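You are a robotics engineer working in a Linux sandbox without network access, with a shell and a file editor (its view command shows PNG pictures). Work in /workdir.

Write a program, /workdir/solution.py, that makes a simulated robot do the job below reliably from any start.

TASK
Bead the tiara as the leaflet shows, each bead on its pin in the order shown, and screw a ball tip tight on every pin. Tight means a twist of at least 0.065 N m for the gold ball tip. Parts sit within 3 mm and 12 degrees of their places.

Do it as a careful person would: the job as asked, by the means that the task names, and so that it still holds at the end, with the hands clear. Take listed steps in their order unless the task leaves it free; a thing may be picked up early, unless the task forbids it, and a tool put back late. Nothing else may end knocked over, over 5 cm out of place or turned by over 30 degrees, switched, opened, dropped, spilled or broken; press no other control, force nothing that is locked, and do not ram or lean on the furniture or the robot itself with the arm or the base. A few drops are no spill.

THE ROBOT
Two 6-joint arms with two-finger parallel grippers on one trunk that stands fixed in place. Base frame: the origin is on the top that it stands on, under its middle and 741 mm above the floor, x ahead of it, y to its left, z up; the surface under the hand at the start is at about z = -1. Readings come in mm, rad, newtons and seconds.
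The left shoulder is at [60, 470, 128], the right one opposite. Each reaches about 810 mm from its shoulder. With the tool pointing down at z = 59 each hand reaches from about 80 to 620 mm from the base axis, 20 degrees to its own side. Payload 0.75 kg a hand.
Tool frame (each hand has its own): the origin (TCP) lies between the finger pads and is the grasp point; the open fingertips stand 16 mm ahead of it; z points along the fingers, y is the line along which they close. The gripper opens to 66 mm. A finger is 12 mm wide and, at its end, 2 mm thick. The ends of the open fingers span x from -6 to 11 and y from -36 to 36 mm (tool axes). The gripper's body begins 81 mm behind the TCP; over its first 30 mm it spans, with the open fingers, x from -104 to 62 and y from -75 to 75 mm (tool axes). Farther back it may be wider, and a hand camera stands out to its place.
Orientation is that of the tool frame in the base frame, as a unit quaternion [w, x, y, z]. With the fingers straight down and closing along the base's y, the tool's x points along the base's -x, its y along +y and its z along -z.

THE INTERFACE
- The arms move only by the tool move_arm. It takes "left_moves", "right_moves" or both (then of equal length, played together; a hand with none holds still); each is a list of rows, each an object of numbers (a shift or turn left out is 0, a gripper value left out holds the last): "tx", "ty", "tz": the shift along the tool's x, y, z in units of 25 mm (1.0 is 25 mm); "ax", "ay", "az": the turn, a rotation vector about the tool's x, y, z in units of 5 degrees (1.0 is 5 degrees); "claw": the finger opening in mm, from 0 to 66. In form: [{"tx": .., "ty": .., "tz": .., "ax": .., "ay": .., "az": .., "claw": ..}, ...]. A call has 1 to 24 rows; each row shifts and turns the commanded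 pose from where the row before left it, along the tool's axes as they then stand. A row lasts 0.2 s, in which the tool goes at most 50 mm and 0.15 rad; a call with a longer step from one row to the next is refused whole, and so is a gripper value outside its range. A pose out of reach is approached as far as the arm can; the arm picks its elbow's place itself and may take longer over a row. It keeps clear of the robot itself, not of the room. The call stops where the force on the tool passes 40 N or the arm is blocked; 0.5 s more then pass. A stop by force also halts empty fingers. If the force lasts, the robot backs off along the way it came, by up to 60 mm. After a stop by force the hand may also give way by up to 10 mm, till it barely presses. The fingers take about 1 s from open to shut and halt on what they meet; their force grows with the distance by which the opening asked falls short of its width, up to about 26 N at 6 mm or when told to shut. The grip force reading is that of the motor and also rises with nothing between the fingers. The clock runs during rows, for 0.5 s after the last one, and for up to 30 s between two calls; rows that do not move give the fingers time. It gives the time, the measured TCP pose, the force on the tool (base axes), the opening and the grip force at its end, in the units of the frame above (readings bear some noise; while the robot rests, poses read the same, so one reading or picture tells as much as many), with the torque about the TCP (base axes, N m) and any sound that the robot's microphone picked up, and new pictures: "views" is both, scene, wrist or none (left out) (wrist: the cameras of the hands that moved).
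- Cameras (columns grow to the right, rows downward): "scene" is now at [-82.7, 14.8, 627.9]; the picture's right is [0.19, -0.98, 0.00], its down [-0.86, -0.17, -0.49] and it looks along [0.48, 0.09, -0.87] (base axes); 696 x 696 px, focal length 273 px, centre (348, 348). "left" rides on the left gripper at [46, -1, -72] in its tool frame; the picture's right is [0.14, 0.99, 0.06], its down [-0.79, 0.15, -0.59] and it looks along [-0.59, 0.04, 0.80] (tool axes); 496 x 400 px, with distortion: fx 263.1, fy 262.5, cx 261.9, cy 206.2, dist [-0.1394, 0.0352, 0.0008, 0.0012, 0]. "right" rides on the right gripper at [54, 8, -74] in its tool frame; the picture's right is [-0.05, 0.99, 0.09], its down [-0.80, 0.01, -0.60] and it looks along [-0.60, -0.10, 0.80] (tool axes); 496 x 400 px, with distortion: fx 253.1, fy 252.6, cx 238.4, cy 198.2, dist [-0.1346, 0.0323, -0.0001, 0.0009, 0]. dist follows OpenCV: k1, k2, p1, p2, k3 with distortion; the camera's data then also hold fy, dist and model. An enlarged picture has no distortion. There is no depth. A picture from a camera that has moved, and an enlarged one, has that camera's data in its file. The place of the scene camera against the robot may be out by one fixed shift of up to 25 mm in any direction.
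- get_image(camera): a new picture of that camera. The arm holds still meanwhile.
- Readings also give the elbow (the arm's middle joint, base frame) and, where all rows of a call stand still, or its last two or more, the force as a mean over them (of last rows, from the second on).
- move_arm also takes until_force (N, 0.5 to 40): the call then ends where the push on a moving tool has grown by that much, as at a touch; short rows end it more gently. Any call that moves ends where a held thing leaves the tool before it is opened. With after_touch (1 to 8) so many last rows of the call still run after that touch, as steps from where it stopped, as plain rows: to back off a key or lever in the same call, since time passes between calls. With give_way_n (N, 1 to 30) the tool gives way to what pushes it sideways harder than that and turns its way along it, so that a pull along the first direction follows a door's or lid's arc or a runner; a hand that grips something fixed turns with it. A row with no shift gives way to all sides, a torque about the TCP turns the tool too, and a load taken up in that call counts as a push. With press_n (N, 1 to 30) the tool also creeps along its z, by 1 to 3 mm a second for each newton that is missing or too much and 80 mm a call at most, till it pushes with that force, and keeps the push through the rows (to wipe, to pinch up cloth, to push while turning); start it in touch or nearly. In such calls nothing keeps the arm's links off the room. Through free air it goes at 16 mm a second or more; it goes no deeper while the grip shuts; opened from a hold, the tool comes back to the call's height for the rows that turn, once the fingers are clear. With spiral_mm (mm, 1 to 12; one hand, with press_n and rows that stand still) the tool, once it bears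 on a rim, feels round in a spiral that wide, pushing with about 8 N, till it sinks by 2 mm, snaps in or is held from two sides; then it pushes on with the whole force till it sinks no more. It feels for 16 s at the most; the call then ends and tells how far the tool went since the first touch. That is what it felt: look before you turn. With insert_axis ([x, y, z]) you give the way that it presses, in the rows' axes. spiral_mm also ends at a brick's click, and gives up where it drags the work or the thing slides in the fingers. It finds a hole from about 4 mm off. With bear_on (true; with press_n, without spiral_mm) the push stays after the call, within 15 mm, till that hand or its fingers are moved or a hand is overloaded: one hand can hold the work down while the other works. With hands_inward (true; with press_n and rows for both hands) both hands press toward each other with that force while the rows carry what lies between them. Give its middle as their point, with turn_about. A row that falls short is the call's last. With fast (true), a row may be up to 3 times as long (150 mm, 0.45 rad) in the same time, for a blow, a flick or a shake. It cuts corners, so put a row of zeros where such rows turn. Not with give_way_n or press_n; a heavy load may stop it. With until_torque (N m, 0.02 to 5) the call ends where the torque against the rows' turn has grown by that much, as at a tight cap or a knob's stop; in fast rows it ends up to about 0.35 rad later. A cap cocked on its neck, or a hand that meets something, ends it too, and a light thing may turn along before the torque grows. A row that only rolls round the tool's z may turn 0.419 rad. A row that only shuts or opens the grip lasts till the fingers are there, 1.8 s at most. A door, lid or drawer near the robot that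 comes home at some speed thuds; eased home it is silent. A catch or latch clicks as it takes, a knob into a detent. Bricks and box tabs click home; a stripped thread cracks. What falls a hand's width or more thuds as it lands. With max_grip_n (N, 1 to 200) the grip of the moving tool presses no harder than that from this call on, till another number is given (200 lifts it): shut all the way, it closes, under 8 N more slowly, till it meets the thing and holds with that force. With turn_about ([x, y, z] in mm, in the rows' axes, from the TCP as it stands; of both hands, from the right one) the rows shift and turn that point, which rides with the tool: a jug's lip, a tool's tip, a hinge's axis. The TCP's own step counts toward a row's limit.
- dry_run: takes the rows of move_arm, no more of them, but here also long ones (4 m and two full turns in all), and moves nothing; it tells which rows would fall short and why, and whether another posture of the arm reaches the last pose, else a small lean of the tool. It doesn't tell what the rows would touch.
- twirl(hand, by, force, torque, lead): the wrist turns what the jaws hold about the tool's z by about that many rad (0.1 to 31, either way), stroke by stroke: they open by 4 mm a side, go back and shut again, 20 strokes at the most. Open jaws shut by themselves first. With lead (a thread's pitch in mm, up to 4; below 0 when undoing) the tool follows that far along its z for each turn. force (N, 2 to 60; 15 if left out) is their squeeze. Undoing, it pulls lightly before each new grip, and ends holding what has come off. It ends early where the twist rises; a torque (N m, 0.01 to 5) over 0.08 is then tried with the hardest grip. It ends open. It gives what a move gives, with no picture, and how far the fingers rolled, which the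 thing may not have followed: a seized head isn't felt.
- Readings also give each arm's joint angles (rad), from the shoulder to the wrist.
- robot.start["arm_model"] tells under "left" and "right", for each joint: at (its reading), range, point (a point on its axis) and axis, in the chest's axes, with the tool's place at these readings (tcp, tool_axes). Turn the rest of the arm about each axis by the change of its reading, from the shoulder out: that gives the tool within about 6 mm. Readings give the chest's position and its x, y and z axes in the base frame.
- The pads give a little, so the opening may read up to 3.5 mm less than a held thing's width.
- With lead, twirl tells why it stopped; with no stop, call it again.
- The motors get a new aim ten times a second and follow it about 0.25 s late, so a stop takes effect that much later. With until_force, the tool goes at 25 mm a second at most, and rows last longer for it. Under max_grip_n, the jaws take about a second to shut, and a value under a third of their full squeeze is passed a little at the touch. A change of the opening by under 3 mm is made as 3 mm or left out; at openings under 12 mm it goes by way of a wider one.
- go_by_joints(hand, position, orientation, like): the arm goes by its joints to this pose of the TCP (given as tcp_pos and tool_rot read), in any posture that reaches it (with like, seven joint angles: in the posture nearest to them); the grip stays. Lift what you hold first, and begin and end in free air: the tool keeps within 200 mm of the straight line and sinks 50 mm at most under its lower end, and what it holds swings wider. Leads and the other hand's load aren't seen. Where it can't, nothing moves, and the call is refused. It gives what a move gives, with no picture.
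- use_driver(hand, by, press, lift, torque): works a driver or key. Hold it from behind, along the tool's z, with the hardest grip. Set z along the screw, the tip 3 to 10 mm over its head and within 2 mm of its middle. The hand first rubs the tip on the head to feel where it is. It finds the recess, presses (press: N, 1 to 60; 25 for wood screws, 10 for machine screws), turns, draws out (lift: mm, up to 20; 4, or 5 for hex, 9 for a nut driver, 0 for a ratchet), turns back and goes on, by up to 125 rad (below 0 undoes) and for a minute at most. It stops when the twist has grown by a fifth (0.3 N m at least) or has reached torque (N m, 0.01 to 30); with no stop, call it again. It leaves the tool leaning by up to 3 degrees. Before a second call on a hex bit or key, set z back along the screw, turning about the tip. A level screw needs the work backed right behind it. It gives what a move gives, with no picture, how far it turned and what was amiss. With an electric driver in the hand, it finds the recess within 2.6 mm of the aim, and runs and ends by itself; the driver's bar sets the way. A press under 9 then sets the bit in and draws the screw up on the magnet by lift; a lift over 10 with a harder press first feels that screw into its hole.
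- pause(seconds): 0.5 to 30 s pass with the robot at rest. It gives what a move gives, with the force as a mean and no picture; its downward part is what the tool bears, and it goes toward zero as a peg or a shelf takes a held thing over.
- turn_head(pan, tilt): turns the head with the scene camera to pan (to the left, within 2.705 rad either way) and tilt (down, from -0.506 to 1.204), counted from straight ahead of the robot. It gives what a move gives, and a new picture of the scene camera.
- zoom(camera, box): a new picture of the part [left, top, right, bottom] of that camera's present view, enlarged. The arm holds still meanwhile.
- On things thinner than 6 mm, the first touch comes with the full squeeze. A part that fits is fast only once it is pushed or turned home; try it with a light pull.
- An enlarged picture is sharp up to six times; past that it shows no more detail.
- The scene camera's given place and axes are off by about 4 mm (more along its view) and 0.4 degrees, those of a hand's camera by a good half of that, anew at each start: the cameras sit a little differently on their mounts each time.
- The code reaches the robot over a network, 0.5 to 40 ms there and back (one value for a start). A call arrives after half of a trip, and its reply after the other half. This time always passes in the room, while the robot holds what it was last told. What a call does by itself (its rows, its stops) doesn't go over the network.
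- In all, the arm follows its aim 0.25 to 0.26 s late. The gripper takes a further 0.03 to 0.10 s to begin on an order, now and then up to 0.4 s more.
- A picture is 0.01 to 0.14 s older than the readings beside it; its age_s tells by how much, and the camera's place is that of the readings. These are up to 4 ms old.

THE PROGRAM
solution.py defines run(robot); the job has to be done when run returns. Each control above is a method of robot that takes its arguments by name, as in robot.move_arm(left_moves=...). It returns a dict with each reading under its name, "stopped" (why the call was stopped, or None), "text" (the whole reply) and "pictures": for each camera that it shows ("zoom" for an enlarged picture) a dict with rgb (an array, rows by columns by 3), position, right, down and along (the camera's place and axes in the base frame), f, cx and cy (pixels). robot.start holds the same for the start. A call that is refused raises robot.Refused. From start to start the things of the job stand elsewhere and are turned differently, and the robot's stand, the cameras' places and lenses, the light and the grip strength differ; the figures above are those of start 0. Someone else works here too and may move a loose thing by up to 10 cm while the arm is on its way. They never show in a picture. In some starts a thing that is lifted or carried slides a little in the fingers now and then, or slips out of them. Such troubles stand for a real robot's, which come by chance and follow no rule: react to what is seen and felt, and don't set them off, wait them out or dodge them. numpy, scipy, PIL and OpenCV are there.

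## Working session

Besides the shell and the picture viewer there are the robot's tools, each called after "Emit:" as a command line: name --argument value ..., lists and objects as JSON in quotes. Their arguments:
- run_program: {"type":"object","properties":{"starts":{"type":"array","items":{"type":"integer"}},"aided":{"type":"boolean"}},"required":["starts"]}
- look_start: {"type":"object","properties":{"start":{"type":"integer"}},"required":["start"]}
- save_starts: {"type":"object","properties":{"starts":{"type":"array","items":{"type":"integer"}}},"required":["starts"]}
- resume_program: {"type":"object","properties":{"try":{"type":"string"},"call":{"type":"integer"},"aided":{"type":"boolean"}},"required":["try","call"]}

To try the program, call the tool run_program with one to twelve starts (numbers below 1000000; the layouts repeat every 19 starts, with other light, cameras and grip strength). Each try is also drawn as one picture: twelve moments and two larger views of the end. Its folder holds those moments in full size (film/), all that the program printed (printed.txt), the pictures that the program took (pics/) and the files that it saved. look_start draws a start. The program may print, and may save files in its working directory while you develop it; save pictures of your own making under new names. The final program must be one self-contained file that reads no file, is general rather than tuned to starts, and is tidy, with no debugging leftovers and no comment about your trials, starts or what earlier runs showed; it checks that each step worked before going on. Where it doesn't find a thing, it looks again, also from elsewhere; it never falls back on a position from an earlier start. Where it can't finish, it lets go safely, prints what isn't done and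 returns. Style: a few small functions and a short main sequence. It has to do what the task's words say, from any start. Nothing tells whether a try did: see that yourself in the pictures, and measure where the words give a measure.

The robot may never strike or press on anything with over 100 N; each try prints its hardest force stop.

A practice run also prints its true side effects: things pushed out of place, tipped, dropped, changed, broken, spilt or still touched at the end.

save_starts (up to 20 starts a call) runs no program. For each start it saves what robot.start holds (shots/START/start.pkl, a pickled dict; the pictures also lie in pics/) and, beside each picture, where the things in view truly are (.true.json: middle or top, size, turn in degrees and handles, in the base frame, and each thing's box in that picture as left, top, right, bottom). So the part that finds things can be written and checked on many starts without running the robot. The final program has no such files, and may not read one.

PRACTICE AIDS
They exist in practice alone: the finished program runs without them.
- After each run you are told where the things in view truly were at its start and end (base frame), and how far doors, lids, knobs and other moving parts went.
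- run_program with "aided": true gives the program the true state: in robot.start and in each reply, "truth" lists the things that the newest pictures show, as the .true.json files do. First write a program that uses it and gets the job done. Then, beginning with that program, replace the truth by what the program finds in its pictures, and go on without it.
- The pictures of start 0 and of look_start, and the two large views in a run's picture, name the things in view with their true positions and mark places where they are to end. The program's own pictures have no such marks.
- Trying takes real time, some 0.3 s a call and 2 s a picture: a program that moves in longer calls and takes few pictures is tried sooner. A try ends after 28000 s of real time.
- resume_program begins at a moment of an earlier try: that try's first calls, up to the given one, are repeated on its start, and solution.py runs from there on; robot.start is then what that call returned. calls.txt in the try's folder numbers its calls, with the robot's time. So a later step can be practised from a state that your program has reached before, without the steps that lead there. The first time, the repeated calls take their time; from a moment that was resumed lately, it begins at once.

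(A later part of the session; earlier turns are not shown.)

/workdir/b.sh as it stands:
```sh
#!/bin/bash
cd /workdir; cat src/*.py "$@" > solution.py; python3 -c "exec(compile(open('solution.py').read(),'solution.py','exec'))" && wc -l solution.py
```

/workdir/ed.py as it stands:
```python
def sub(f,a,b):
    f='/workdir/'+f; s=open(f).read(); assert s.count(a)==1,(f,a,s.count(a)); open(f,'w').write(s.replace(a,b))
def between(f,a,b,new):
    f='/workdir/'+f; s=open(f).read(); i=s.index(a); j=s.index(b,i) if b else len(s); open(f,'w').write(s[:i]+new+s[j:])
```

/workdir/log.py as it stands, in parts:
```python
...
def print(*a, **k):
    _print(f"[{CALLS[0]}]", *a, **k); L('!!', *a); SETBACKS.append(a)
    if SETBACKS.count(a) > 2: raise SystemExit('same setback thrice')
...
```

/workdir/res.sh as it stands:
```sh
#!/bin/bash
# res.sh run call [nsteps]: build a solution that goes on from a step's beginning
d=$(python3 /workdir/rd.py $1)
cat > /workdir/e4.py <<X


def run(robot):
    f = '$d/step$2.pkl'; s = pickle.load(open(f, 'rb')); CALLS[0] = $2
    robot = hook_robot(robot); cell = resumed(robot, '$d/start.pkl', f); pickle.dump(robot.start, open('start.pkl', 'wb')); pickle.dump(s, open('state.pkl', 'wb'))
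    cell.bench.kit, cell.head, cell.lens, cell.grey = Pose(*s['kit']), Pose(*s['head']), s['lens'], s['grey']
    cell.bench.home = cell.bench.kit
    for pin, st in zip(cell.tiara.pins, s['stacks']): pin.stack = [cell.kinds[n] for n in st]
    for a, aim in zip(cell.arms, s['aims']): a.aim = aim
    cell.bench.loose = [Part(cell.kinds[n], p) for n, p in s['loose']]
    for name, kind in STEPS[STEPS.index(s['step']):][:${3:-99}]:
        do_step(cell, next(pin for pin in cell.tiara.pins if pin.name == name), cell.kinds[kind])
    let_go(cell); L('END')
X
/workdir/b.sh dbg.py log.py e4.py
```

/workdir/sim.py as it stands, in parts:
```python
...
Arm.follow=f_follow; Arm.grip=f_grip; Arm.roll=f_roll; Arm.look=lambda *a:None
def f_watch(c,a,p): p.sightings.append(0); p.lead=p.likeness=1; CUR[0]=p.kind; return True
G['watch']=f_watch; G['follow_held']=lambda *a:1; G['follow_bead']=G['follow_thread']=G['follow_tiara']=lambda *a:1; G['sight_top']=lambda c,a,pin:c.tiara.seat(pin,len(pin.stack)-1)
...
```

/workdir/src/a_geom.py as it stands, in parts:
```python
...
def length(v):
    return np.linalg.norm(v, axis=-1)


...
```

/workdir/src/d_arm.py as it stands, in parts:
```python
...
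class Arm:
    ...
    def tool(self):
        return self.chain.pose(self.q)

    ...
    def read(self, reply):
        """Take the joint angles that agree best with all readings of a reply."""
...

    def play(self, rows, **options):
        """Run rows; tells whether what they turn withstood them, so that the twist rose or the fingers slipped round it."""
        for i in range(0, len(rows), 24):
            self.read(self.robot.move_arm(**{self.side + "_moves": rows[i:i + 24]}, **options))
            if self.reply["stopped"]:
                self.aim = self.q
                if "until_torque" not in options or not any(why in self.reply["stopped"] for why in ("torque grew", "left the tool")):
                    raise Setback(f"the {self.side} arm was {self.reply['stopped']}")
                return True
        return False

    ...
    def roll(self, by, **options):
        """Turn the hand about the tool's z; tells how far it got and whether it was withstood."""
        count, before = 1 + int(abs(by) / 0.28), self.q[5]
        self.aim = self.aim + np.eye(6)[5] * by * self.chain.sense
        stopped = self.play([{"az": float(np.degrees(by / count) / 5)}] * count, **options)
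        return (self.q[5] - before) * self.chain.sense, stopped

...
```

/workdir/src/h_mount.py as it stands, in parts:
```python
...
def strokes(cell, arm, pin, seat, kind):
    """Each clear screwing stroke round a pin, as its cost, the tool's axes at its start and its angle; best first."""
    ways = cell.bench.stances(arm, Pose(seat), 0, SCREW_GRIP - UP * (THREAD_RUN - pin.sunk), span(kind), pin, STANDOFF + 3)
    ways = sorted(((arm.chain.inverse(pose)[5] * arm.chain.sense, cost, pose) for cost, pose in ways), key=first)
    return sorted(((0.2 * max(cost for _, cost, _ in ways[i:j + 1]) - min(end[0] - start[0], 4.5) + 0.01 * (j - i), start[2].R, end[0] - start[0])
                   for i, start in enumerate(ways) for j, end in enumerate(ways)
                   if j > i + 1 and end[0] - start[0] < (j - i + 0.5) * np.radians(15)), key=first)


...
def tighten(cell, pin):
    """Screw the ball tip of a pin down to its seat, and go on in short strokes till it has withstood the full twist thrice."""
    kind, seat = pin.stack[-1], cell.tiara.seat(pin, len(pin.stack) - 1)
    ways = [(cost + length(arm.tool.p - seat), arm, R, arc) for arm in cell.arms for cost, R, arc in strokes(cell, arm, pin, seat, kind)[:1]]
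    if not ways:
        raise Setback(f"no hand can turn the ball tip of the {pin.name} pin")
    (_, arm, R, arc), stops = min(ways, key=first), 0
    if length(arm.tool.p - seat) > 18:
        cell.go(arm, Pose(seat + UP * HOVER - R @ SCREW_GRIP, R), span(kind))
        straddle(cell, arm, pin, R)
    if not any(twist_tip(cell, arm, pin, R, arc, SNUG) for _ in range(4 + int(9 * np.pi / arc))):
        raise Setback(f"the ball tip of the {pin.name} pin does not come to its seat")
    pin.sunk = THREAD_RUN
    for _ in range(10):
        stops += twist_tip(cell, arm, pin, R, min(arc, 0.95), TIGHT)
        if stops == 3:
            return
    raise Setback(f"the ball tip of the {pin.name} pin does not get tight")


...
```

```bash
cd /workdir && sed -i 's/def f_watch(c,a,p): p.sightings.append(0);/def f_watch(c,a,p): p.sightings.append(0); p.shares.append(.9);/' sim.py && (timeout 560 python3 sim.py 0 1 2 3 4 5 6 7 8 > s1.txt 2>&1 & timeout 560 python3 sim.py 9 10 11 12 13 14 15 16 17 18 > s2.txt 2>&1; wait); grep -h -o -e '== layout [0-9]*' -e 'ball:[^|]*' -e '!!!.*' -e 'Error.*' s1.txt s2.txt | sed 's/down\[[^]]*\]/dn/g' | tr '\n' ' ' | sed 's/== /\n/g' | cut -c1-330
```

```text
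layout 0 Error: cannot unpack non-iterable int object 
layout 9 Error: cannot unpack non-iterable int object 
```

```bash
cd /workdir && tail -12 s1.txt; sed -i 's/^G\[.watch.\]=f_watch;/Part.poll=lambda s,k:(None,np.array([1.0*(k is s.kind)])); G["watch"]=f_watch;/' sim.py && (timeout 560 python3 sim.py 0 1 2 3 4 5 6 7 8 > s1.txt 2>&1 & timeout 560 python3 sim.py 9 10 11 12 13 14 15 16 17 18 > s2.txt 2>&1; wait); grep -h -o -e '== layout [0-9]*' -e 'ball:[^|]*' -e '!!!.*' -e 'Error.*' s1.txt s2.txt | sed 's/down\[[^]]*\]/dn/g' | tr '\n' ' ' | sed 's/== /\n/g' | cut -c1-330
```

```text
  File "/workdir/src/g_pick.py", line 101, in locate
    part.kind = max((alike for alike in cell.kinds.values() if alike.tint == kind.tint),
                ~~~^^^^^^^^^^^^^^^^^^^^^^^^^^^^^^^^^^^^^^^^^^^^^^^^^^^^^^^^^^^^^^^^^^^^^
                    key=lambda alike: part.poll(alike)[1].max() + 0.1 * (alike is kind))
                    ^^^^^^^^^^^^^^^^^^^^^^^^^^^^^^^^^^^^^^^^^^^^^^^^^^^^^^^^^^^^^^^^^^^^
  File "/workdir/src/g_pick.py", line 102, in <lambda>
    key=lambda alike: part.poll(alike)[1].max() + 0.1 * (alike is kind))
                      ~~~~~~~~~^^^^^^^
  File "/workdir/src/c_things.py", line 148, in poll
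    starts = [(view, view.at_height(view.project(pose.p), self.pose.p[2])) for view, pose in self.sightings]
                                                                               ^^^^^^^^^^
TypeError: cannot unpack non-iterable int object

layout 0 ball:L0(11) arc75  ball:R0(13) arc75  ball:R0(13) arc270  ball:R6(9) dn L0(2) arc270  ball:R-0(13) arc30 
layout 1 ball:L-0(12) arc60  ball:<sf-5,4> R-72(22) dn R0(9) arc75  ball:L102(1) dn L54(8) dn R0(9) arc270 9s  ball:L0(6) arc270  ball:R-30(12) dn L0(12) arc270 
layout 2 ball:L0(13) arc75  ball:R0(5) arc75  ball:R84(-1n) dn R42(11) dn L0(13) arc270  ball:L0(10) arc270  ball:<sf-1,4> R12(-1n) dn L0(13) arc270 
layout 3 ball:L-0(14) arc75  ball:R0(3) arc60  ball:R0(14) arc270  ball:L0(13) arc270  ball:L0(14) arc270 
layout 4 ball:L0(13) arc75  ball:R0(13) arc75  ball:R0(2) arc270  ball:L0(11) arc270  ball:L0(2) arc270 
layout 5 ball:L0(13) arc75  ball:R0(13) arc75  ball:R0(13) arc270  ball:L-0(13) arc270  ball:R0(6) arc270 
layout 6 ball:L0(11) arc75  ball:R0(13) arc60  ball:R0(13) arc270  ball:L0(12) arc270  ball:R0(13) arc270 
layout 7 ball:L0(12) arc60  ball:R0(9) arc60  ball:R-48(-3n) dn L0(9) arc270  ball:L-0(8) arc270  ball:R0(12) arc270 
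layout 8 ball:L0(13) arc60  ball:R0(13) arc60  ball:R0(13) arc270  ball:L-0(13) arc270  ball:R0(13) arc270 
layout 9 ball:L-0(9) arc75  ball:R0(10) arc60  ball:R0(5) arc270  ball:L0(13) arc270  ball:L-24(13) dn R0(6) arc270 
layout 10 ball:L0(14) arc60  ball:R0(12) arc75  ball:R0(9) arc270  ball:L-0(16) arc270  ball:L0(12) arc270 
layout 11 ball:L0(9) arc60  ball:R0(10) arc75  ball:R0(16) arc270  ball:L0(13) arc270  ball:R0(13) arc270 
layout 12 ball:L0(15) arc60  ball:L66(2) dn L30(12) dn R-0(10) arc60 8s  ball:L0(9) arc270  ball:L-0(1) arc270  ball:L0(12) arc270 
layout 13 ball:L36(-2n) dn L-0(13) arc60  ball:<sf3,4> R0(13) arc75  ball:R0(12) arc270  ball:<sf-7,4> L-66(13) dn L-0(8) arc270  ball:LX6(1) dn R-66(1) dn L0(8) arc270 
layout 14 ball:L-0(14) arc60  ball:R0(11) arc60  ball:R0(16) arc270  ball:<sf4,3> L-60(1) <sf6,4> dn R-0(9) arc270 24s  ball:L0(14) dn R-0(4) arc270 
layout 15 ball:L0(13) arc75  ball:R-0(13) arc75  ball:R0(13) arc270  ball:L0(4) arc270  ball:R0(13) arc270 
layout 16 ball:L-0(12) arc60  ball:R0(10) arc60  ball:R-0(13) arc255  ball:L0(8) arc270  ball:L-24(12) dn R-0(9) arc270 
layout 17 ball:L-0(14) arc75  ball:R0(11) arc60  ball:R0(14) arc270  ball:L-0(14) arc270  ball:L0(14) arc270 
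layout 18 ball:<sf-5,4> L66(6) <sf-1,4> dn L24(13) dn L0(13) arc60 12s  ball:R-0(12) arc60  ball:R0(12) arc270  ball:L0(7) arc270  ball:R0(9) arc270 
```

```bash
cd /workdir && python3 - <<'E'
from ed import *
sub('src/h_mount.py',"if j > i + 1 and","if j > i + 2 and")
sub('src/h_mount.py',"ways = [(cost + length(arm.tool.p - seat), arm, R, arc) for","ways = [(cost + length(arm.tool.p - seat) / 150, arm, R, arc) for")
E
./res.sh 53.1912 328; ls runs | tail -8
```

```text
1669 solution.py
056_start1912
057_start1912
057_start1923
058_start1912
059_start1912
059_start1923
060_start1912
060_start1923
```

Emit:
resume_program --try "053_start1912" --call 328 --aided true

```text
start 1912: the program ran to its end; ended at 1490 s after 701 calls; force stops 0; side effects: none; picture: runs/061_start1912/film.png
truly, at the start (base frame, mm): large purple bead middle [219.0, -119.0, 12.0], turned 79.0 degrees; white bead middle [348.0, -97.0, 9.0], turned 161.0 degrees; red bead middle [363.0, -11.0, 10.0], turned -112.0 degrees; long blue bead middle [195.0, -141.0, 9.0], turned -115.0 degrees; red bead middle [270.0, 293.0, 10.0], turned -169.0 degrees; white bead middle [201.0, 106.0, 9.0], turned 138.0 degrees; red bead middle [386.0, 205.0, 10.0], turned -98.0 degrees; white bead middle [177.0, 4.0, 9.0], turned 108.0 degrees; long blue bead middle [34.0, -120.0, -1.0], turned -156.0 degrees; long blue bead middle [363.0, 277.0, 9.0], turned 7.0 degrees; gold ball tip middle [363.0, 143.0, 10.0], turned 52.0 degrees; gold ball tip middle [129.0, -74.0, -1.0], turned -114.0 degrees; gold ball tip middle [122.0, 209.0, 0.0], turned 99.0 degrees; gold ball tip middle [138.0, 40.0, 0.0], turned -20.0 degrees; gold ball tip middle [395.0, 168.0, 0.0], turned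 -38.0 degrees; tiara band middle [285.0, 45.0, 46.0], turned -89.0 degrees
truly, at the end (base frame, mm): large purple bead middle [236.0, 49.0, 29.0], turned 118.0 degrees; white bead middle [245.0, 12.0, 42.0], turned 150.0 degrees; red bead middle [245.0, 12.0, 28.0], turned -164.0 degrees; long blue bead middle [273.0, -12.0, 29.0], turned -5.0 degrees; red bead middle [248.0, 84.0, 28.0], turned -175.0 degrees; white bead middle [236.0, 49.0, 44.0], turned 89.0 degrees; red bead middle [236.0, 49.0, 58.0], turned -98.0 degrees; white bead middle [248.0, 84.0, 42.0], turned 98.0 degrees; long blue bead middle [236.0, 49.0, 74.0], turned -132.0 degrees; long blue bead middle [278.0, 106.0, 29.0], turned 74.0 degrees; gold ball tip middle [236.0, 49.0, 90.0], turned -167.0 degrees; gold ball tip middle [245.0, 13.0, 55.0], turned -165.0 degrees; gold ball tip middle [248.0, 84.0, 55.0], turned 11.0 degrees; gold ball tip middle [273.0, -12.0, 46.0], turned 9.0 degrees; gold ball tip middle [278.0, 106.0, 46.0], turned 119.0 degrees; green bead middle [203.0, 265.0, 10.0], turned -89.0 degrees
```

```bash
cd /workdir; cat runs/061_start1912/printed.txt; python3 ty.py 061_start1912; grep -E 'STEP|stroke|!!|reply|start |tight' runs/061_start1912/log.txt | sed -E 's/^\[[^]]*\] *//; s/drift.*w /w/; s/F \[[^]]*\]//' | tr '\n' ';' | sed 's/STEP/\nSTEP/g; s/stroke //g; s/  */ /g'
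```

```text
STEP ball tip left inner;59/60 w11.6 T 0.05;start True off [-0.3 0.1 0.3];59/60 w12.2 T 0.0;59/60 w12.2 T 0.01;59/60 w11.9 T 0.0;60/60 w11.6 T 0.0;60/60 w12.2 T -0.01;59/60 w12.2 T 0.01;59/60 w11.9 T 0.03;60/60 w11.9 T 0.0;59/60 w12.2 T 0.0;59/60 w12.2 T 0.03;60/60 w11.9 T -0.02;60/60 w12.2 T 0.04;59/60 w12.2 T 0.01;59/60 w11.9 T 0.01;59/60 w12.2 T 0.04;59/60 w12.2 T 0.0;59/60 w11.9 T 0.02;59/60 w11.9 T 0.03;59/60 w12.2 T 0.05;59/60 w11.9 T 0.03;25/60 STOP w11.9 T -0.05;22/23 w12.2 T 0.06;32/54 STOP w11.9 T -0.08;21/22 w12.2 T 0.04;32/54 STOP w11.9 T -0.05;21/23 w12.2 T 0.07;30/54 STOP w11.9 T -0.02;22/23 w12.2 T 0.02;tight true[4.8 3.4 1.8] tilt 0 yaw 10.0;
STEP ball tip right inner;59/60 w12.2 T 0.02;start True off [0.8 0.1 0.3];59/60 w11.9 T 0.04;60/60 w12.2 T 0.04;60/60 w12.2 T 0.05;60/60 w11.9 T 0.0;59/60 w11.9 T 0.03;59/60 w11.9 T 0.01;59/60 w11.6 T 0.05;59/60 w11.9 T 0.03;59/60 w12.2 T 0.03;60/60 w11.6 T -0.03;60/60 w12.2 T 0.02;59/60 w12.2 T 0.02;60/60 w11.6 T 0.02;59/60 w12.2 T 0.02;59/60 w12.2 T 0.02;59/60 w11.6 T 0.06;59/60 w11.6 T 0.05;59/60 w12.2 T 0.01;54/60 STOP w12.2 T -0.02;6/6 w12.2 T -0.02;3/54 STOP w12.2 T -0.03;22/23 w12.2 T 0.03;5/54 STOP w11.6 T 0.03;22/23 w12.2 T 0.04;11/54 STOP w11.9 T 0.0;22/23 w12.2 T 0.08;tight true[5.2 1.6 1.8] tilt 0 yaw -166.0;
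STEP ball tip right outer;74/74 w11.9 T -0.01;start True off [ 1.2 -0.6 0.6];269/270 w12.2 T 0.02;269/270 w12.2 T -0.01;270/270 w12.2 T 0.02;269/270 w12.2 T 0.0;36/270 STOP w11.6 T -0.04;21/23 w11.9 T 0.12;54/54 w11.9 T 0.06;15/54 STOP w11.9 T -0.04;21/23 w12.2 T 0.06;17/54 STOP w11.9 T -0.01;22/23 w12.2 T 0.08;19/54 STOP w11.9 T -0.02;22/23 w12.2 T 0.04;tight true[4.7 3.6 2.5] tilt 0 yaw 9.0;
STEP ball tip left outer;74/74 w11.9 T 0.05;start True off [ 0.3 -0.5 0. ];269/270 w11.9 T 0.0;269/270 w11.9 T 0.0;269/270 w11.9 T 0.02;269/270 w11.9 T 0.0;27/270 STOP w11.9 T -0.06;21/23 w12.2 T 0.06;24/54 STOP w11.9 T -0.05;22/23 w12.2 T 0.08;54/54 w11.2 T 0.03;26/54 STOP w11.9 T -0.01;22/23 w12.2 T 0.07;27/54 STOP w11.9 T -0.07;21/23 w12.2 T 0.12;tight true[4.5 3.4 2.5] tilt 0 yaw 119.0;
STEP ball tip centre;74/74 w11.9 T 0.05;start True off [ 0.9 -0.9 -0.5];269/270 w12.2 T 0.03;269/270 w12.2 T 0.03;269/270 w12.2 T 0.01;269/270 w12.2 T 0.05;59/270 STOP w11.9 T -0.06;21/23 w12.2 T 0.13;26/54 STOP w11.9 T -0.02;22/23 w12.2 T 0.05;28/54 STOP w11.9 T -0.03;22/23 w12.2 T 0.02;54/54 w12.2 T 0.04;54/54 w12.2 T 0.05;28/54 STOP w11.9 T -0.03;22/23 w12.2 T 0.05;tight true[4.6 3.6 0.5] tilt 0 yaw -167.0;Traceback (most recent call last):
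  File "/workdir/ty.py", line 17, in <module>
    pt=P[t[-1][0]]['point']; y0=yaw(t[0][0]+1,pt); k=[i for i,s in enumerate(t) if s[2]][0]; hand=sum(s[1] for s in t[1:k+1])
       ~^^^^^^^^^^
KeyError: 29
```

View /workdir/runs/061_start1912/film.png

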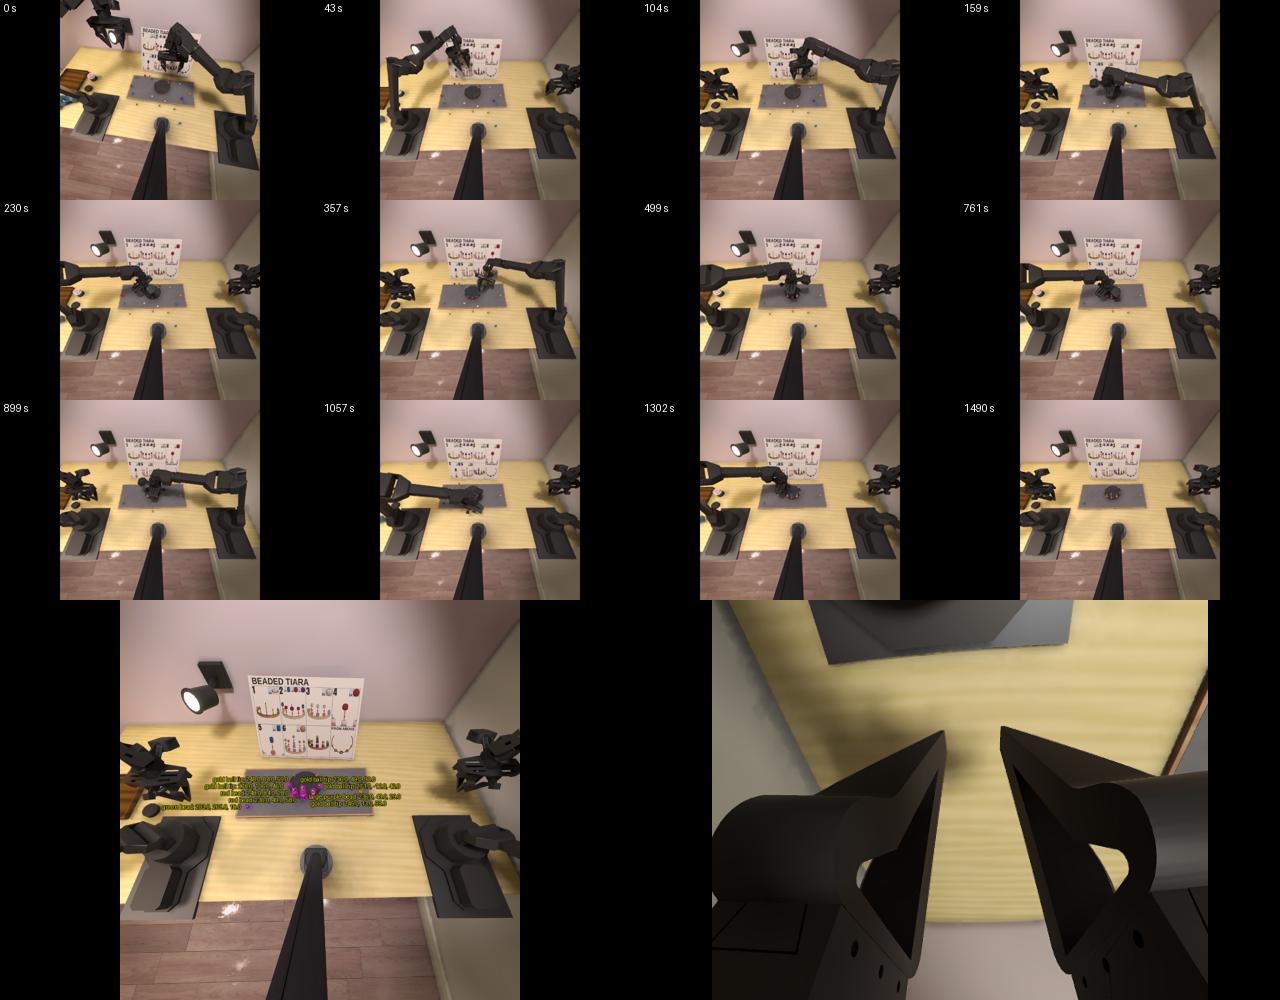

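```bash
cd /workdir && ./b.sh dbg.py log.py && rm -rf old/src12 && cp -r src old/src12
```

```text
1656 solution.py
```

Emit:
run_program --starts '[1938,1939,1940,1964,1950,1951,1952,1956]' --aided true

```text
start 1938: the program ran to its end; ended at 1530 s after 995 calls; force stops 0; side effects: none; picture: runs/062_start1938/film.png
truly, at the start (base frame, mm): large purple bead middle [419.0, -142.0, 20.0], turned -102.0 degrees; white bead middle [57.0, 62.0, 6.0], turned 97.0 degrees; red bead middle [259.0, -202.0, 18.0], turned -107.0 degrees; long blue bead middle [401.0, 284.0, 17.0], turned -77.0 degrees; red bead middle [230.0, 42.0, 18.0], turned -126.0 degrees; white bead middle [327.0, 133.0, 17.0], turned -171.0 degrees; red bead middle [298.0, -212.0, 18.0], turned -147.0 degrees; white bead middle [205.0, 304.0, 17.0], turned -139.0 degrees; long blue bead middle [207.0, -105.0, 5.0], turned -49.0 degrees; long blue bead middle [182.0, 106.0, 6.0], turned -7.0 degrees; gold ball tip middle [304.0, -175.0, 18.0], turned -179.0 degrees; gold ball tip middle [466.0, -72.0, 18.0], turned 76.0 degrees; gold ball tip middle [417.0, -26.0, 18.0], turned -106.0 degrees; gold ball tip middle [463.0, -128.0, 18.0], turned 53.0 degrees; gold ball tip middle [432.0, 249.0, 18.0], turned -116.0 degrees; yellow bead middle [341.0, -196.0, 17.0], turned -84.0 degrees
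truly, at the end (base frame, mm): large purple bead middle [285.0, 36.0, 39.0], turned -179.0 degrees; white bead middle [285.0, 36.0, 55.0], turned -24.0 degrees; red bead middle [285.0, 36.0, 70.0], turned 175.0 degrees; long blue bead middle [325.0, 103.0, 39.0], turned -67.0 degrees; red bead middle [294.0, 76.0, 37.0], turned 122.0 degrees; white bead middle [299.0, -2.0, 52.0], turned -70.0 degrees; red bead middle [299.0, -2.0, 37.0], turned -10.0 degrees; white bead middle [295.0, 76.0, 52.0], turned 163.0 degrees; long blue bead middle [332.0, -24.0, 39.0], turned -85.0 degrees; long blue bead middle [285.0, 37.0, 87.0], turned -130.0 degrees; gold ball tip middle [299.0, -1.0, 66.0], turned -144.0 degrees; gold ball tip middle [285.0, 37.0, 105.0], turned 10.0 degrees; gold ball tip middle [325.0, 103.0, 56.0], turned 47.0 degrees; gold ball tip middle [332.0, -25.0, 56.0], turned 53.0 degrees; gold ball tip middle [295.0, 76.0, 66.0], turned -46.0 degrees; green bead middle [231.0, 269.0, 18.0], turned -84.0 degrees
[995] The tiara is finished.

start 1939: the program ran to its end; ended at 1563 s after 1005 calls; force stops 0; side effects: none; picture: runs/062_start1939/film.png
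truly, at the start (base frame, mm): large purple bead middle [165.0, -76.0, 0.0], turned 35.0 degrees; white bead middle [201.0, 278.0, 8.0], turned 62.0 degrees; red bead middle [339.0, -224.0, -1.0], turned 33.0 degrees; long blue bead middle [336.0, 237.0, 8.0], turned 61.0 degrees; red bead middle [174.0, 24.0, -1.0], turned 167.0 degrees; white bead middle [361.0, 179.0, 8.0], turned 135.0 degrees; red bead middle [373.0, -147.0, 9.0], turned 104.0 degrees; white bead middle [264.0, 381.0, -3.0], turned -177.0 degrees; long blue bead middle [191.0, 216.0, 8.0], turned -5.0 degrees; long blue bead middle [220.0, -70.0, 8.0], turned -90.0 degrees; gold ball tip middle [247.0, 236.0, 9.0], turned -25.0 degrees; gold ball tip middle [190.0, -215.0, -3.0], turned -40.0 degrees; gold ball tip middle [148.0, 207.0, -2.0], turned 13.0 degrees; gold ball tip middle [426.0, 33.0, -2.0], turned 114.0 degrees; gold ball tip middle [224.0, 73.0, 9.0], turned -95.0 degrees; tiara band middle [300.0, 101.0, 45.0], turned -84.0 degrees
truly, at the end (base frame, mm): large purple bead middle [248.0, 96.0, 29.0], turned 123.0 degrees; white bead middle [248.0, 96.0, 44.0], turned 78.0 degrees; red bead middle [261.0, 61.0, 27.0], turned 109.0 degrees; long blue bead middle [285.0, 159.0, 29.0], turned -118.0 degrees; red bead middle [257.0, 134.0, 27.0], turned -124.0 degrees; white bead middle [261.0, 60.0, 41.0], turned -77.0 degrees; red bead middle [248.0, 96.0, 58.0], turned 113.0 degrees; white bead middle [257.0, 133.0, 41.0], turned -17.0 degrees; long blue bead middle [248.0, 96.0, 75.0], turned -114.0 degrees; long blue bead middle [292.0, 39.0, 29.0], turned 172.0 degrees; gold ball tip middle [257.0, 133.0, 55.0], turned -120.0 degrees; gold ball tip middle [248.0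, 96.0, 91.0], turned 124.0 degrees; gold ball tip middle [285.0, 159.0, 45.0], turned 17.0 degrees; gold ball tip middle [292.0, 38.0, 45.0], turned 13.0 degrees; gold ball tip middle [261.0, 61.0, 55.0], turned 152.0 degrees; green bead middle [194.0, 314.0, 9.0], turned -84.0 degrees
[1005] The tiara is finished.

start 1940: the program ran to its end; ended at 1396 s after 874 calls; force stops 0; side effects: none; picture: runs/062_start1940/film.png
truly, at the start (base frame, mm): large purple bead middle [62.0, -97.0, 9.0], turned -174.0 degrees; white bead middle [27.0, 117.0, 6.0], turned -127.0 degrees; red bead middle [72.0, -165.0, 8.0], turned 4.0 degrees; long blue bead middle [147.0, -4.0, 18.0], turned -27.0 degrees; red bead middle [247.0, 85.0, 19.0], turned 115.0 degrees; white bead middle [349.0, 230.0, 17.0], turned 153.0 degrees; red bead middle [159.0, -296.0, 8.0], turned 158.0 degrees; white bead middle [266.0, 314.0, 6.0], turned 136.0 degrees; long blue bead middle [353.0, 148.0, 18.0], turned 43.0 degrees; long blue bead middle [218.0, -156.0, 18.0], turned 1.0 degrees; gold ball tip middle [185.0, -111.0, 18.0], turned 33.0 degrees; gold ball tip middle [89.0, 23.0, 7.0], turned -13.0 degrees; gold ball tip middle [298.0, 171.0, 18.0], turned 84.0 degrees; gold ball tip middle [341.0, -107.0, 6.0], turned 97.0 degrees; gold ball tip middle [195.0, 254.0, 18.0], turned -68.0 degrees; yellow bead middle [181.0, -243.0, 17.0], turned -96.0 degrees
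truly, at the end (base frame, mm): large purple bead middle [178.0, 1.0, 39.0], turned -176.0 degrees; white bead middle [183.0, -38.0, 52.0], turned 51.0 degrees; red bead middle [178.0, 1.0, 70.0], turned -103.0 degrees; long blue bead middle [178.0, 1.0, 87.0], turned 20.0 degrees; red bead middle [195.0, 38.0, 38.0], turned 83.0 degrees; white bead middle [178.0, 1.0, 55.0], turned 110.0 degrees; red bead middle [183.0, -39.0, 38.0], turned 169.0 degrees; white bead middle [196.0, 37.0, 52.0], turned 88.0 degrees; long blue bead middle [210.0, -68.0, 39.0], turned 79.0 degrees; gold ball tip middle [183.0, -38.0, 67.0], turned -99.0 degrees; gold ball tip middle [177.0, 1.0, 105.0], turned 135.0 degrees; gold ball tip middle [230.0, 57.0, 56.0], turned -45.0 degrees; gold ball tip middle [209.0, -68.0, 56.0], turned 118.0 degrees; gold ball tip middle [195.0, 37.0, 67.0], turned 145.0 degrees; green bead middle [171.0, 236.0, 19.0], turned -96.0 degrees; yellow bead middle [180.0, -241.0, 17.0], turned -96.0 degrees
[874] The tiara is finished.

start 1964: the program ran to its end; ended at 1325 s after 894 calls; force stops 0; side effects: none; picture: runs/062_start1964/film.png
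truly, at the start (base frame, mm): large purple bead middle [182.0, 174.0, 10.0], turned -50.0 degrees; white bead middle [304.0, 219.0, 7.0], turned 25.0 degrees; red bead middle [86.0, 156.0, -2.0], turned 174.0 degrees; long blue bead middle [123.0, -19.0, 7.0], turned -68.0 degrees; red bead middle [305.0, -222.0, 8.0], turned 36.0 degrees; white bead middle [16.0, 97.0, -3.0], turned 42.0 degrees; red bead middle [81.0, -124.0, -2.0], turned -100.0 degrees; white bead middle [321.0, 272.0, 7.0], turned 10.0 degrees; long blue bead middle [335.0, 134.0, -3.0], turned 68.0 degrees; long blue bead middle [285.0, 245.0, 7.0], turned -31.0 degrees; gold ball tip middle [322.0, -90.0, 8.0], turned -22.0 degrees; gold ball tip middle [254.0, -243.0, -2.0], turned 115.0 degrees; gold ball tip middle [288.0, 178.0, 8.0], turned 75.0 degrees; tiara leaflet middle [465.0, 18.0, 123.0], turned -86.0 degrees; tiara band middle [222.0, 33.0, 43.0], turned -89.0 degrees; tiara bead board middle [214.0, 33.0, 2.0], turned -89.0 degrees
truly, at the end (base frame, mm): large purple bead middle [173.0, 36.0, 27.0], turned -72.0 degrees; white bead middle [173.0, 36.0, 42.0], turned 75.0 degrees; red bead middle [185.0, 71.0, 26.0], turned -117.0 degrees; long blue bead middle [212.0, -24.0, 27.0], turned -38.0 degrees; red bead middle [183.0, 0.0, 26.0], turned 107.0 degrees; white bead middle [183.0, 0.0, 39.0], turned -129.0 degrees; red bead middle [173.0, 36.0, 56.0], turned 154.0 degrees; white bead middle [185.0, 71.0, 39.0], turned -27.0 degrees; long blue bead middle [173.0, 36.0, 72.0], turned 70.0 degrees; long blue bead middle [215.0, 94.0, 27.0], turned 109.0 degrees; gold ball tip middle [173.0, 36.0, 88.0], turned -144.0 degrees; gold ball tip middle [183.0, 0.0,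 53.0], turned 105.0 degrees; gold ball tip middle [214.0, 94.0, 43.0], turned 27.0 degrees; gold ball tip middle [211.0, -24.0, 43.0], turned 64.0 degrees; gold ball tip middle [185.0, 71.0, 53.0], turned -165.0 degrees; green bead middle [139.0, 252.0, 8.0], turned -89.0 degrees
[894] The tiara is finished.

start 1950: the program ran to its end; ended at 1406 s after 950 calls; force stops 0; side effects: none; picture: runs/062_start1950/film.png
truly, at the start (base frame, mm): large purple bead middle [219.0, -119.0, 12.0], turned 79.0 degrees; white bead middle [348.0, -97.0, 9.0], turned 161.0 degrees; red bead middle [363.0, -11.0, 10.0], turned -112.0 degrees; long blue bead middle [195.0, -141.0, 9.0], turned -115.0 degrees; red bead middle [270.0, 293.0, 10.0], turned -169.0 degrees; white bead middle [201.0, 106.0, 9.0], turned 138.0 degrees; red bead middle [386.0, 205.0, 10.0], turned -98.0 degrees; white bead middle [177.0, 4.0, 9.0], turned 108.0 degrees; long blue bead middle [34.0, -120.0, -1.0], turned -156.0 degrees; long blue bead middle [363.0, 277.0, 9.0], turned 7.0 degrees; gold ball tip middle [363.0, 143.0, 10.0], turned 52.0 degrees; gold ball tip middle [129.0, -74.0, -1.0], turned -114.0 degrees; gold ball tip middle [122.0, 209.0, 0.0], turned 99.0 degrees; gold ball tip middle [138.0, 40.0, 0.0], turned -20.0 degrees; gold ball tip middle [395.0, 168.0, 0.0], turned -38.0 degrees; tiara band middle [285.0, 45.0, 46.0], turned -89.0 degrees
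truly, at the end (base frame, mm): large purple bead middle [232.0, 47.0, 29.0], turned 116.0 degrees; white bead middle [241.0, 11.0, 42.0], turned -153.0 degrees; red bead middle [242.0, 11.0, 28.0], turned -117.0 degrees; long blue bead middle [269.0, -14.0, 29.0], turned -180.0 degrees; red bead middle [244.0, 82.0, 28.0], turned 134.0 degrees; white bead middle [232.0, 47.0, 44.0], turned 77.0 degrees; red bead middle [231.0, 47.0, 58.0], turned -127.0 degrees; white bead middle [244.0, 82.0, 42.0], turned -92.0 degrees; long blue bead middle [231.0, 47.0, 74.0], turned 143.0 degrees; long blue bead middle [274.0, 104.0, 29.0], turned -42.0 degrees; gold ball tip middle [232.0, 47.0, 90.0], turned -16.0 degrees; gold ball tip middle [241.0, 11.0, 55.0], turned 150.0 degrees; gold ball tip middle [244.0, 82.0, 55.0], turned 47.0 degrees; gold ball tip middle [269.0, -14.0, 46.0], turned 19.0 degrees; gold ball tip middle [274.0, 104.0, 46.0], turned 109.0 degrees; green bead middle [201.0, 263.0, 10.0], turned -89.0 degrees
[317] ball tip for the left inner pin: the ball tip is not where it was seen
[950] The tiara is finished.

start 1951: the program ran to its end; ended at 1402 s after 883 calls; force stops 0; side effects: none; picture: runs/062_start1951/film.png
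truly, at the start (base frame, mm): large purple bead middle [159.0, 233.0, 12.0], turned 23.0 degrees; white bead middle [67.0, 196.0, 9.0], turned 158.0 degrees; red bead middle [124.0, 181.0, 11.0], turned -102.0 degrees; long blue bead middle [129.0, 29.0, 10.0], turned 52.0 degrees; red bead middle [96.0, 61.0, 11.0], turned -36.0 degrees; white bead middle [269.0, -179.0, 9.0], turned -100.0 degrees; red bead middle [239.0, -123.0, 11.0], turned 21.0 degrees; white bead middle [247.0, 204.0, 9.0], turned 177.0 degrees; long blue bead middle [47.0, 240.0, -1.0], turned -134.0 degrees; long blue bead middle [219.0, 403.0, -2.0], turned 46.0 degrees; gold ball tip middle [336.0, 366.0, -1.0], turned -90.0 degrees; gold ball tip middle [307.0, -67.0, 10.0], turned 147.0 degrees; gold ball tip middle [45.0, 289.0, -1.0], turned -103.0 degrees; gold ball tip middle [116.0, -167.0, 10.0], turned 138.0 degrees; gold ball tip middle [153.0, 381.0, -1.0], turned -31.0 degrees; green bead middle [103.0, 321.0, 11.0], turned -87.0 degrees
truly, at the end (base frame, mm): large purple bead middle [144.0, 93.0, 31.0], turned -2.0 degrees; white bead middle [144.0, 93.0, 47.0], turned 163.0 degrees; red bead middle [156.0, 132.0, 30.0], turned 173.0 degrees; long blue bead middle [186.0, 30.0, 31.0], turned -47.0 degrees; red bead middle [144.0, 93.0, 62.0], turned -127.0 degrees; white bead middle [155.0, 55.0, 44.0], turned -95.0 degrees; red bead middle [154.0, 55.0, 30.0], turned 28.0 degrees; white bead middle [155.0, 132.0, 44.0], turned 105.0 degrees; long blue bead middle [144.0, 93.0, 79.0], turned 15.0 degrees; long blue bead middle [187.0, 156.0, 31.0], turned 155.0 degrees; gold ball tip middle [186.0, 156.0, 48.0], turned 11.0 degrees; gold ball tip middle [185.0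, 30.0, 48.0], turned -18.0 degrees; gold ball tip middle [143.0, 93.0, 96.0], turned -119.0 degrees; gold ball tip middle [155.0, 55.0, 58.0], turned 9.0 degrees; gold ball tip middle [155.0, 131.0, 58.0], turned -174.0 degrees; green bead middle [101.0, 322.0, 11.0], turned -87.0 degrees
[360] ball tip for the left inner pin: the ball tip is not where it was seen
[883] The tiara is finished.

start 1952: the program ran to its end; ended at 1359 s after 914 calls; force stops 0; side effects: none; picture: runs/062_start1952/film.png
truly, at the start (base frame, mm): large purple bead middle [207.0, -60.0, 12.0], turned -32.0 degrees; white bead middle [146.0, 61.0, -3.0], turned 140.0 degrees; red bead middle [151.0, -217.0, -1.0], turned 160.0 degrees; long blue bead middle [304.0, 46.0, 9.0], turned -90.0 degrees; red bead middle [309.0, -185.0, 10.0], turned 8.0 degrees; white bead middle [148.0, -170.0, -3.0], turned -5.0 degrees; red bead middle [258.0, -252.0, 10.0], turned -79.0 degrees; white bead middle [233.0, -357.0, 9.0], turned -96.0 degrees; long blue bead middle [259.0, 18.0, 9.0], turned -117.0 degrees; long blue bead middle [166.0, -49.0, 9.0], turned 121.0 degrees; gold ball tip middle [262.0, -208.0, 10.0], turned -180.0 degrees; gold ball tip middle [127.0, -255.0, -2.0], turned 158.0 degrees; gold ball tip middle [426.0, 168.0, -3.0], turned 86.0 degrees; gold ball tip middle [399.0, 82.0, 10.0], turned 112.0 degrees; gold ball tip middle [186.0, 200.0, 10.0], turned -5.0 degrees; tiara band middle [299.0, -67.0, 50.0], turned -89.0 degrees
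truly, at the end (base frame, mm): large purple bead middle [243.0, -66.0, 32.0], turned 53.0 degrees; white bead middle [257.0, -25.0, 46.0], turned -148.0 degrees; red bead middle [243.0, -66.0, 64.0], turned 72.0 degrees; long blue bead middle [291.0, 0.0, 32.0], turned 59.0 degrees; red bead middle [257.0, -26.0, 30.0], turned -55.0 degrees; white bead middle [243.0, -66.0, 49.0], turned -94.0 degrees; red bead middle [254.0, -106.0, 30.0], turned 52.0 degrees; white bead middle [254.0, -106.0, 46.0], turned -67.0 degrees; long blue bead middle [243.0, -66.0, 83.0], turned 25.0 degrees; long blue bead middle [285.0, -133.0, 32.0], turned 62.0 degrees; gold ball tip middle [254.0, -106.0, 61.0], turned -22.0 degrees; gold ball tip middle [286.0, -133.0, 50.0], turned 4.0 degrees; gold ball tip middle [290.0, 0.0, 50.0], turned 27.0 degrees; gold ball tip middle [243.0, -65.0, 101.0], turned 72.0 degrees; gold ball tip middle [256.0, -26.0, 61.0], turned 17.0 degrees; yellow bead middle [279.0, -317.0, 9.0], turned -89.0 degrees
[914] The tiara is finished.

start 1956: the program ran to its end; ended at 1495 s after 1022 calls; force stops 0; side effects: none; picture: runs/062_start1956/film.png
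truly, at the start (base frame, mm): large purple bead middle [313.0, -108.0, 12.0], turned -162.0 degrees; white bead middle [319.0, 8.0, 9.0], turned 166.0 degrees; red bead middle [60.0, -157.0, 0.0], turned -146.0 degrees; long blue bead middle [245.0, 276.0, 9.0], turned -131.0 degrees; red bead middle [106.0, 225.0, 10.0], turned 41.0 degrees; white bead middle [313.0, -24.0, 9.0], turned 17.0 degrees; red bead middle [183.0, 198.0, 10.0], turned -149.0 degrees; white bead middle [76.0, 129.0, -2.0], turned -45.0 degrees; long blue bead middle [148.0, 244.0, 9.0], turned -47.0 degrees; long blue bead middle [172.0, 376.0, -1.0], turned -180.0 degrees; gold ball tip middle [58.0, 88.0, -1.0], turned 88.0 degrees; gold ball tip middle [84.0, -85.0, 0.0], turned 129.0 degrees; gold ball tip middle [247.0, -92.0, 10.0], turned -123.0 degrees; gold ball tip middle [228.0, -49.0, 10.0], turned 29.0 degrees; gold ball tip middle [220.0, -206.0, 10.0], turned -172.0 degrees; green bead middle [137.0, 277.0, 10.0], turned -89.0 degrees
truly, at the end (base frame, mm): large purple bead middle [168.0, 60.0, 30.0], turned -124.0 degrees; white bead middle [181.0, 96.0, 42.0], turned 88.0 degrees; red bead middle [178.0, 23.0, 29.0], turned 162.0 degrees; long blue bead middle [168.0, 60.0, 76.0], turned -11.0 degrees; red bead middle [181.0, 96.0, 29.0], turned 78.0 degrees; white bead middle [179.0, 23.0, 42.0], turned -158.0 degrees; red bead middle [168.0, 60.0, 59.0], turned -168.0 degrees; white bead middle [168.0, 60.0, 45.0], turned 55.0 degrees; long blue bead middle [207.0, -2.0, 30.0], turned 73.0 degrees; long blue bead middle [212.0, 118.0, 30.0], turned 79.0 degrees; gold ball tip middle [181.0, 95.0, 56.0], turned -163.0 degrees; gold ball tip middle [168.0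, 60.0, 92.0], turned 72.0 degrees; gold ball tip middle [207.0, -2.0, 47.0], turned -140.0 degrees; gold ball tip middle [212.0, 118.0, 46.0], turned -58.0 degrees; gold ball tip middle [178.0, 23.0, 56.0], turned -5.0 degrees; green bead middle [135.0, 280.0, 10.0], turned -89.0 degrees
[975] ball tip for the centre pin: the right arm was stopped in row 2 (right hand): the held thing left the tool; the commanded pose is now the measured one
[1022] The tiara is finished.
```

```bash
cd /workdir; cat > ts.py <<'E'
import re,sys,glob
for d in sorted(glob.glob(f'runs/{sys.argv[1]}_*')):
    L=open(d+'/log.txt').read().split('\n'); g=[l.split(',')[-1].strip(' )') for l in L if ' take True' in l][:1]
    print('==',d,'grip',g)
    cur=None
    for l in L:
        if 'STEP ball' in l: 
            if cur: print(cur[0],sum(cur[1]),' '.join(cur[2]))
            cur=[l.split('tip')[1],[],[]]
        m=re.search(r'stroke (-?\d+)/(\d+) (STOP)?',l)
        if m and cur:
            if not cur[2]: cur[1].append(int(m[1]))
            if cur[2] or m[3]:
                if int(m[2])>23: cur[2].append(m[1]+('S' if m[3] else ''))
        if ('!!' in l or 'reply' in l): print('    ',l[:200])
    print(cur[0],sum(cur[1]),' '.join(cur[2]))
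E
python3 ts.py 062
```

```text
== runs/062_start1938 grip ['19.2']
 left inner 1262 74S 35S 54 9S 11S
 right inner 1209 20S 4S 4S 1S
 right outer 1220 69S 32S 3S 5S
 left outer 1195 104S 14S 3S 5S
     [995 v199 3400s] !! The tiara is finished.
 centre 1205 53S 45S 2S 2S
== runs/062_start1939 grip ['30.6']
 left inner 1174 64S 5S 34S 2S
 right inner 1151 48S 6S 7S 4S
 right outer 1168 18S 4S 24S 3S
 left outer 1176 26S 2S 3S 2S
     [1005 v212 3333s] !! The tiara is finished.
 centre 1156 4S 12S 19S 19S
== runs/062_start1940 grip ['32.9']
 left inner 909 20S 3S 2S 23S
 right inner 910 19S 3S 21S 1S
 right outer 910 27S 1S 2S 2S
 left outer 916 35S 4S 5S 7S
     [874 v182 2936s] !! The tiara is finished.
 centre 906 25S 2S 3S 5S
== runs/062_start1950 grip ['31.3']
     [317 v82 881s] !! ball tip for the left inner pin: the ball tip is not where it was seen
 left inner 1253 13S 54 35S 7S 46S
 right inner 1137 58S 8S 35S 5S
 right outer 1157 5S 48S 7S 4S
 left outer 1153 3S 17S 6S 4S
     [950 v203 3460s] !! The tiara is finished.
 centre 1196 45S 2S 1S 54 41S
== runs/062_start1951 grip ['30.6']
     [360 v91 1044s] !! ball tip for the left inner pin: the ball tip is not where it was seen
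 left inner 916 41S 54 34S 36S 3S
 right inner 891 13S 4S 6S 24S
 right outer 914 33S 4S 9S 8S
 left outer 886 6S 25S 3S 2S
     [883 v193 3080s] !! The tiara is finished.
 centre 914 33S 17S 5S 16S
== runs/062_start1952 grip ['27.7']
 left inner 1007 59S 6S 4S 2S
 right inner 1013 47S 3S 2S 2S
 right outer 1028 145S 3S 4S 3S
 left outer 1009 128S 22S 2S 1S
     [914 v188 3060s] !! The tiara is finished.
 centre 1017 136S 3S 6S 4S
== runs/062_start1956 grip ['23.5']
 left inner 1277 34S 5S 22S 18S
 right inner 1274 29S 24S 29S 30S
 right outer 1279 129S 25S 3S 4S
 left outer 1285 133S 17S 22S 22S
     [975 v196 3407s]    reply: right joints allow a turn about the tool's z of: [4.538, -1.396] | stopped in row 2 (right hand): the held thing left the tool; the commanded pose is now the measured one
     [975 v196 3407s] !! ball tip for the centre pin: the right arm was stopped in row 2 (right hand): the held thing left the tool; the commanded pose is now the measured one
     [1022 v210 3524s] !! The tiara is finished.
 centre 1286 135S 54 15S 17S 19S 5S 13S 10S 10S
== runs/062_start1964 grip ['31.3']
 left inner 909 22S 14S 24S 23S
 right inner 899 11S 2S 1S 3S
 right outer 906 24S 4S 8S 10S
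 left outer 908 27S 22S 2S 24S
     [894 v183 2890s] !! The tiara is finished.
 centre 912 29S 54 13S 5S 5S
```

```bash
cd /workdir && python3 - <<'E'
from ed import *
sub('src/d_arm.py',"def play(self, rows, **options):","def play(self, rows, turning=False, **options):")
sub('src/d_arm.py','''if "until_torque" not in options or not any(why in self.reply["stopped"] for why in ("torque grew", "left the tool")):''','''if not (turning and any(why in self.reply["stopped"] for why in ("torque grew", "left the tool"))):''')
sub('src/d_arm.py','''/ 5)}] * count, **options)''','''/ 5)}] * count, turning=True, **options)''')
E
./b.sh && cp solution.py old/final3.py && rm -rf old/src13 && cp -r src old/src13; grep -n -B14 -A6 'not where it was seen' runs/062_start1950/log.txt | cut -c1-200; grep -n -B10 -A6 'not where it was seen' runs/062_start1951/log.txt | cut -c1-200; df -h /workdir | tail -1
```

```text
1521 solution.py
140-[298 v77 822s]  take True (array([4.5, 0. , 7.5]), 11.8, 30.6)
141-[300 v78 830s]   held 0.83 [4.6 0.1 7.5] moved [0.1 0.1 0.1] lean 0 az -111 true[ 3.1  3.8 -0.6] tilt 179 yaw 60.0
142-[300 v78 830s]   tiara 0.82 moved [-0.2 -0.2  0. ] -0.0 true[3.1 3.3 1.3] tilt 0 yaw -90.0
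143-[300 v78 830s]   bead 0.60 moved [ 0.8 -0.6  0. ]
144-[300 v78 830s]   thread True th 0.43 moved [-0.1  0.3  0. ] true[2.4 3.4 1.3] tilt 0 yaw -90.0
145-[305 v78 841s]   enter 0 misses [-0.4 -0.6 -0.1] [ 0.   0.3 -0.6] [0.3 0.  1. ] F [0.6, -0.3, 2.1]
146-[308 v78 854s]   slide True [0.3 0.1 1. ] [0.3 0.3 0.8] F [0.0, -0.1, 1.3]
147-[310 v79 858s]   top (array([ 0.7, -0.8,  0. ]), 'in tool', array([3.5, 0.3, 9.5])) 0.56 true[4.  4.5 0.8] tilt 180 yaw 60.0
148-[311 v79 860s] STEP ball tip left inner
149-[313 v80 865s]   learn ball 0.82 [117.8 203.4  -1.7] lean 0 az 0 lead 0.53 true[4.2 5.6 1.7] tilt 0 yaw 99.0
150-[315 v81 872s]   learn ball 0.72 [117.3 204.6   0.2] lean 0 az 0 lead 0.84 true[ 4.7  4.4 -0.2] tilt 0 yaw 99.0
151-[315 v81 874s]  plan left tilt 0 phi 0 open 22 direct 
152-[317 v82 881s]   NO FIT 0.02
153-[317 v82 881s]   NOT SEEN ball tip [117.32 204.63   0.2 ] None
154:[317 v82 881s] !! ball tip for the left inner pin: the ball tip is not where it was seen
155-[325 v89 899s] survey [('yell', 262, -181, 9), ('ball', 124, -77, -2), ('ball', 360, 140, 8), ('ball', 132, 262, -2), ('ball', 133, 36, -2), ('ball', 384, 162, 8), ('gree', 199, 262, 10)]
156-[327 v90 908s]   learn ball 0.77 [131.  258.5  -1.8] lean 0 az 0 lead 0.29 true[6.  4.5 1.8] tilt 0 yaw 101.0
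157-[330 v91 917s]   learn ball 0.85 [132.2 259.3   0.1] lean 0 az 0 lead 0.97 true[ 4.8  3.7 -0.1] tilt 0 yaw 101.0
158-[330 v91 919s]  plan left tilt 0 phi 0 open 22 direct 
159-[332 v92 926s]   learn ball 0.75 [132.3 259.4   0.1] lean 0 az 0 lead 1.16 true[ 4.7  3.6 -0.1] tilt 0 yaw 101.0
160-[334 v92 929s]   down [-0.1  0.1 -0.4] F [0.4, -0.7, 1.2]
161-[342 v87 978s]   thread False th 0.00 moved [0. 0. 0.] true[ 5.2 -0.3 -1.3] tilt 0 yaw -88.0
162-[347 v87 988s]   enter 0 misses [ 0.  -0.   0.7] [ 0.2 -0.4 -0.2] [-0.2  0.2 -0.1] F [-0.8, -0.4, 1.3]
163-[350 v87 1009s]   slide True [-0.3 -0.3  1.3] [-0.2 -0.1  1.5] F [-1.8, 0.7, 1.4]
164-[352 v88 1012s]   top (array([-0.3, -0. ,  0. ]), 'in tool', array([ 3.4, -0.6, 13.1])) 0.61 true[ 6.9 -0.2 -0.6] tilt 180 yaw 39.0
165-[353 v88 1014s] STEP ball tip left inner
166-[355 v89 1019s]   learn ball 0.58 [145.1 384.2 -10.9] lean 0 az 0 lead 0.22 true[ 7.9 -3.2  9.9] tilt 0 yaw -31.0
167-[357 v90 1028s]   learn ball 0.21 [147.8 381.5   0.8] lean 0 az 0 lead 0.88 true[ 5.2 -0.5 -1.8] tilt 0 yaw -31.0
168-[357 v90 1031s]  plan left tilt 36 phi 36 open 19 stage 
169-[360 v91 1044s]   NO FIT 0.29
170-[360 v91 1044s]   NOT SEEN ball tip [147.81 381.46   0.76] None
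171:[360 v91 1044s] !! ball tip for the left inner pin: the ball tip is not where it was seen
172-[369 v98 1062s] survey [('yell', 178, -146, 11), ('ball', 109, -170, 10), ('ball', 37, 290, -1), ('gree', 96, 322, 12), ('ball', 302, -68, 10), ('ball', 202, 406, -1), ('ball', 330, 367, -1)]
173-[371 v99 1069s]   learn ball 0.76 [201.7 405.6  -2.2] lean 0 az 0 lead 0.47 true[ 6.3 -1.6  1.2] tilt 0 yaw -29.0
174-[374 v100 1086s]   learn ball 0.70 [202.5 404.    0.8] lean 0 az 0 lead 0.94 true[ 5.5  0.  -1.8] tilt 0 yaw -29.0
175-[374 v100 1088s]  plan left tilt 24 phi 24 open 23 stage 
176-[376 v101 1098s]   learn ball 0.90 [202.9 404.    1.1] lean 0 az 0 lead 1.44 true[ 5.1 -0.  -2.1] tilt 0 yaw -29.0
177-[378 v101 1102s]   down [-0.4 -0.7 -0.8] F [0.1, 0.0, 5.7]
/dev/vda        252G   15G   67G  18% /
```

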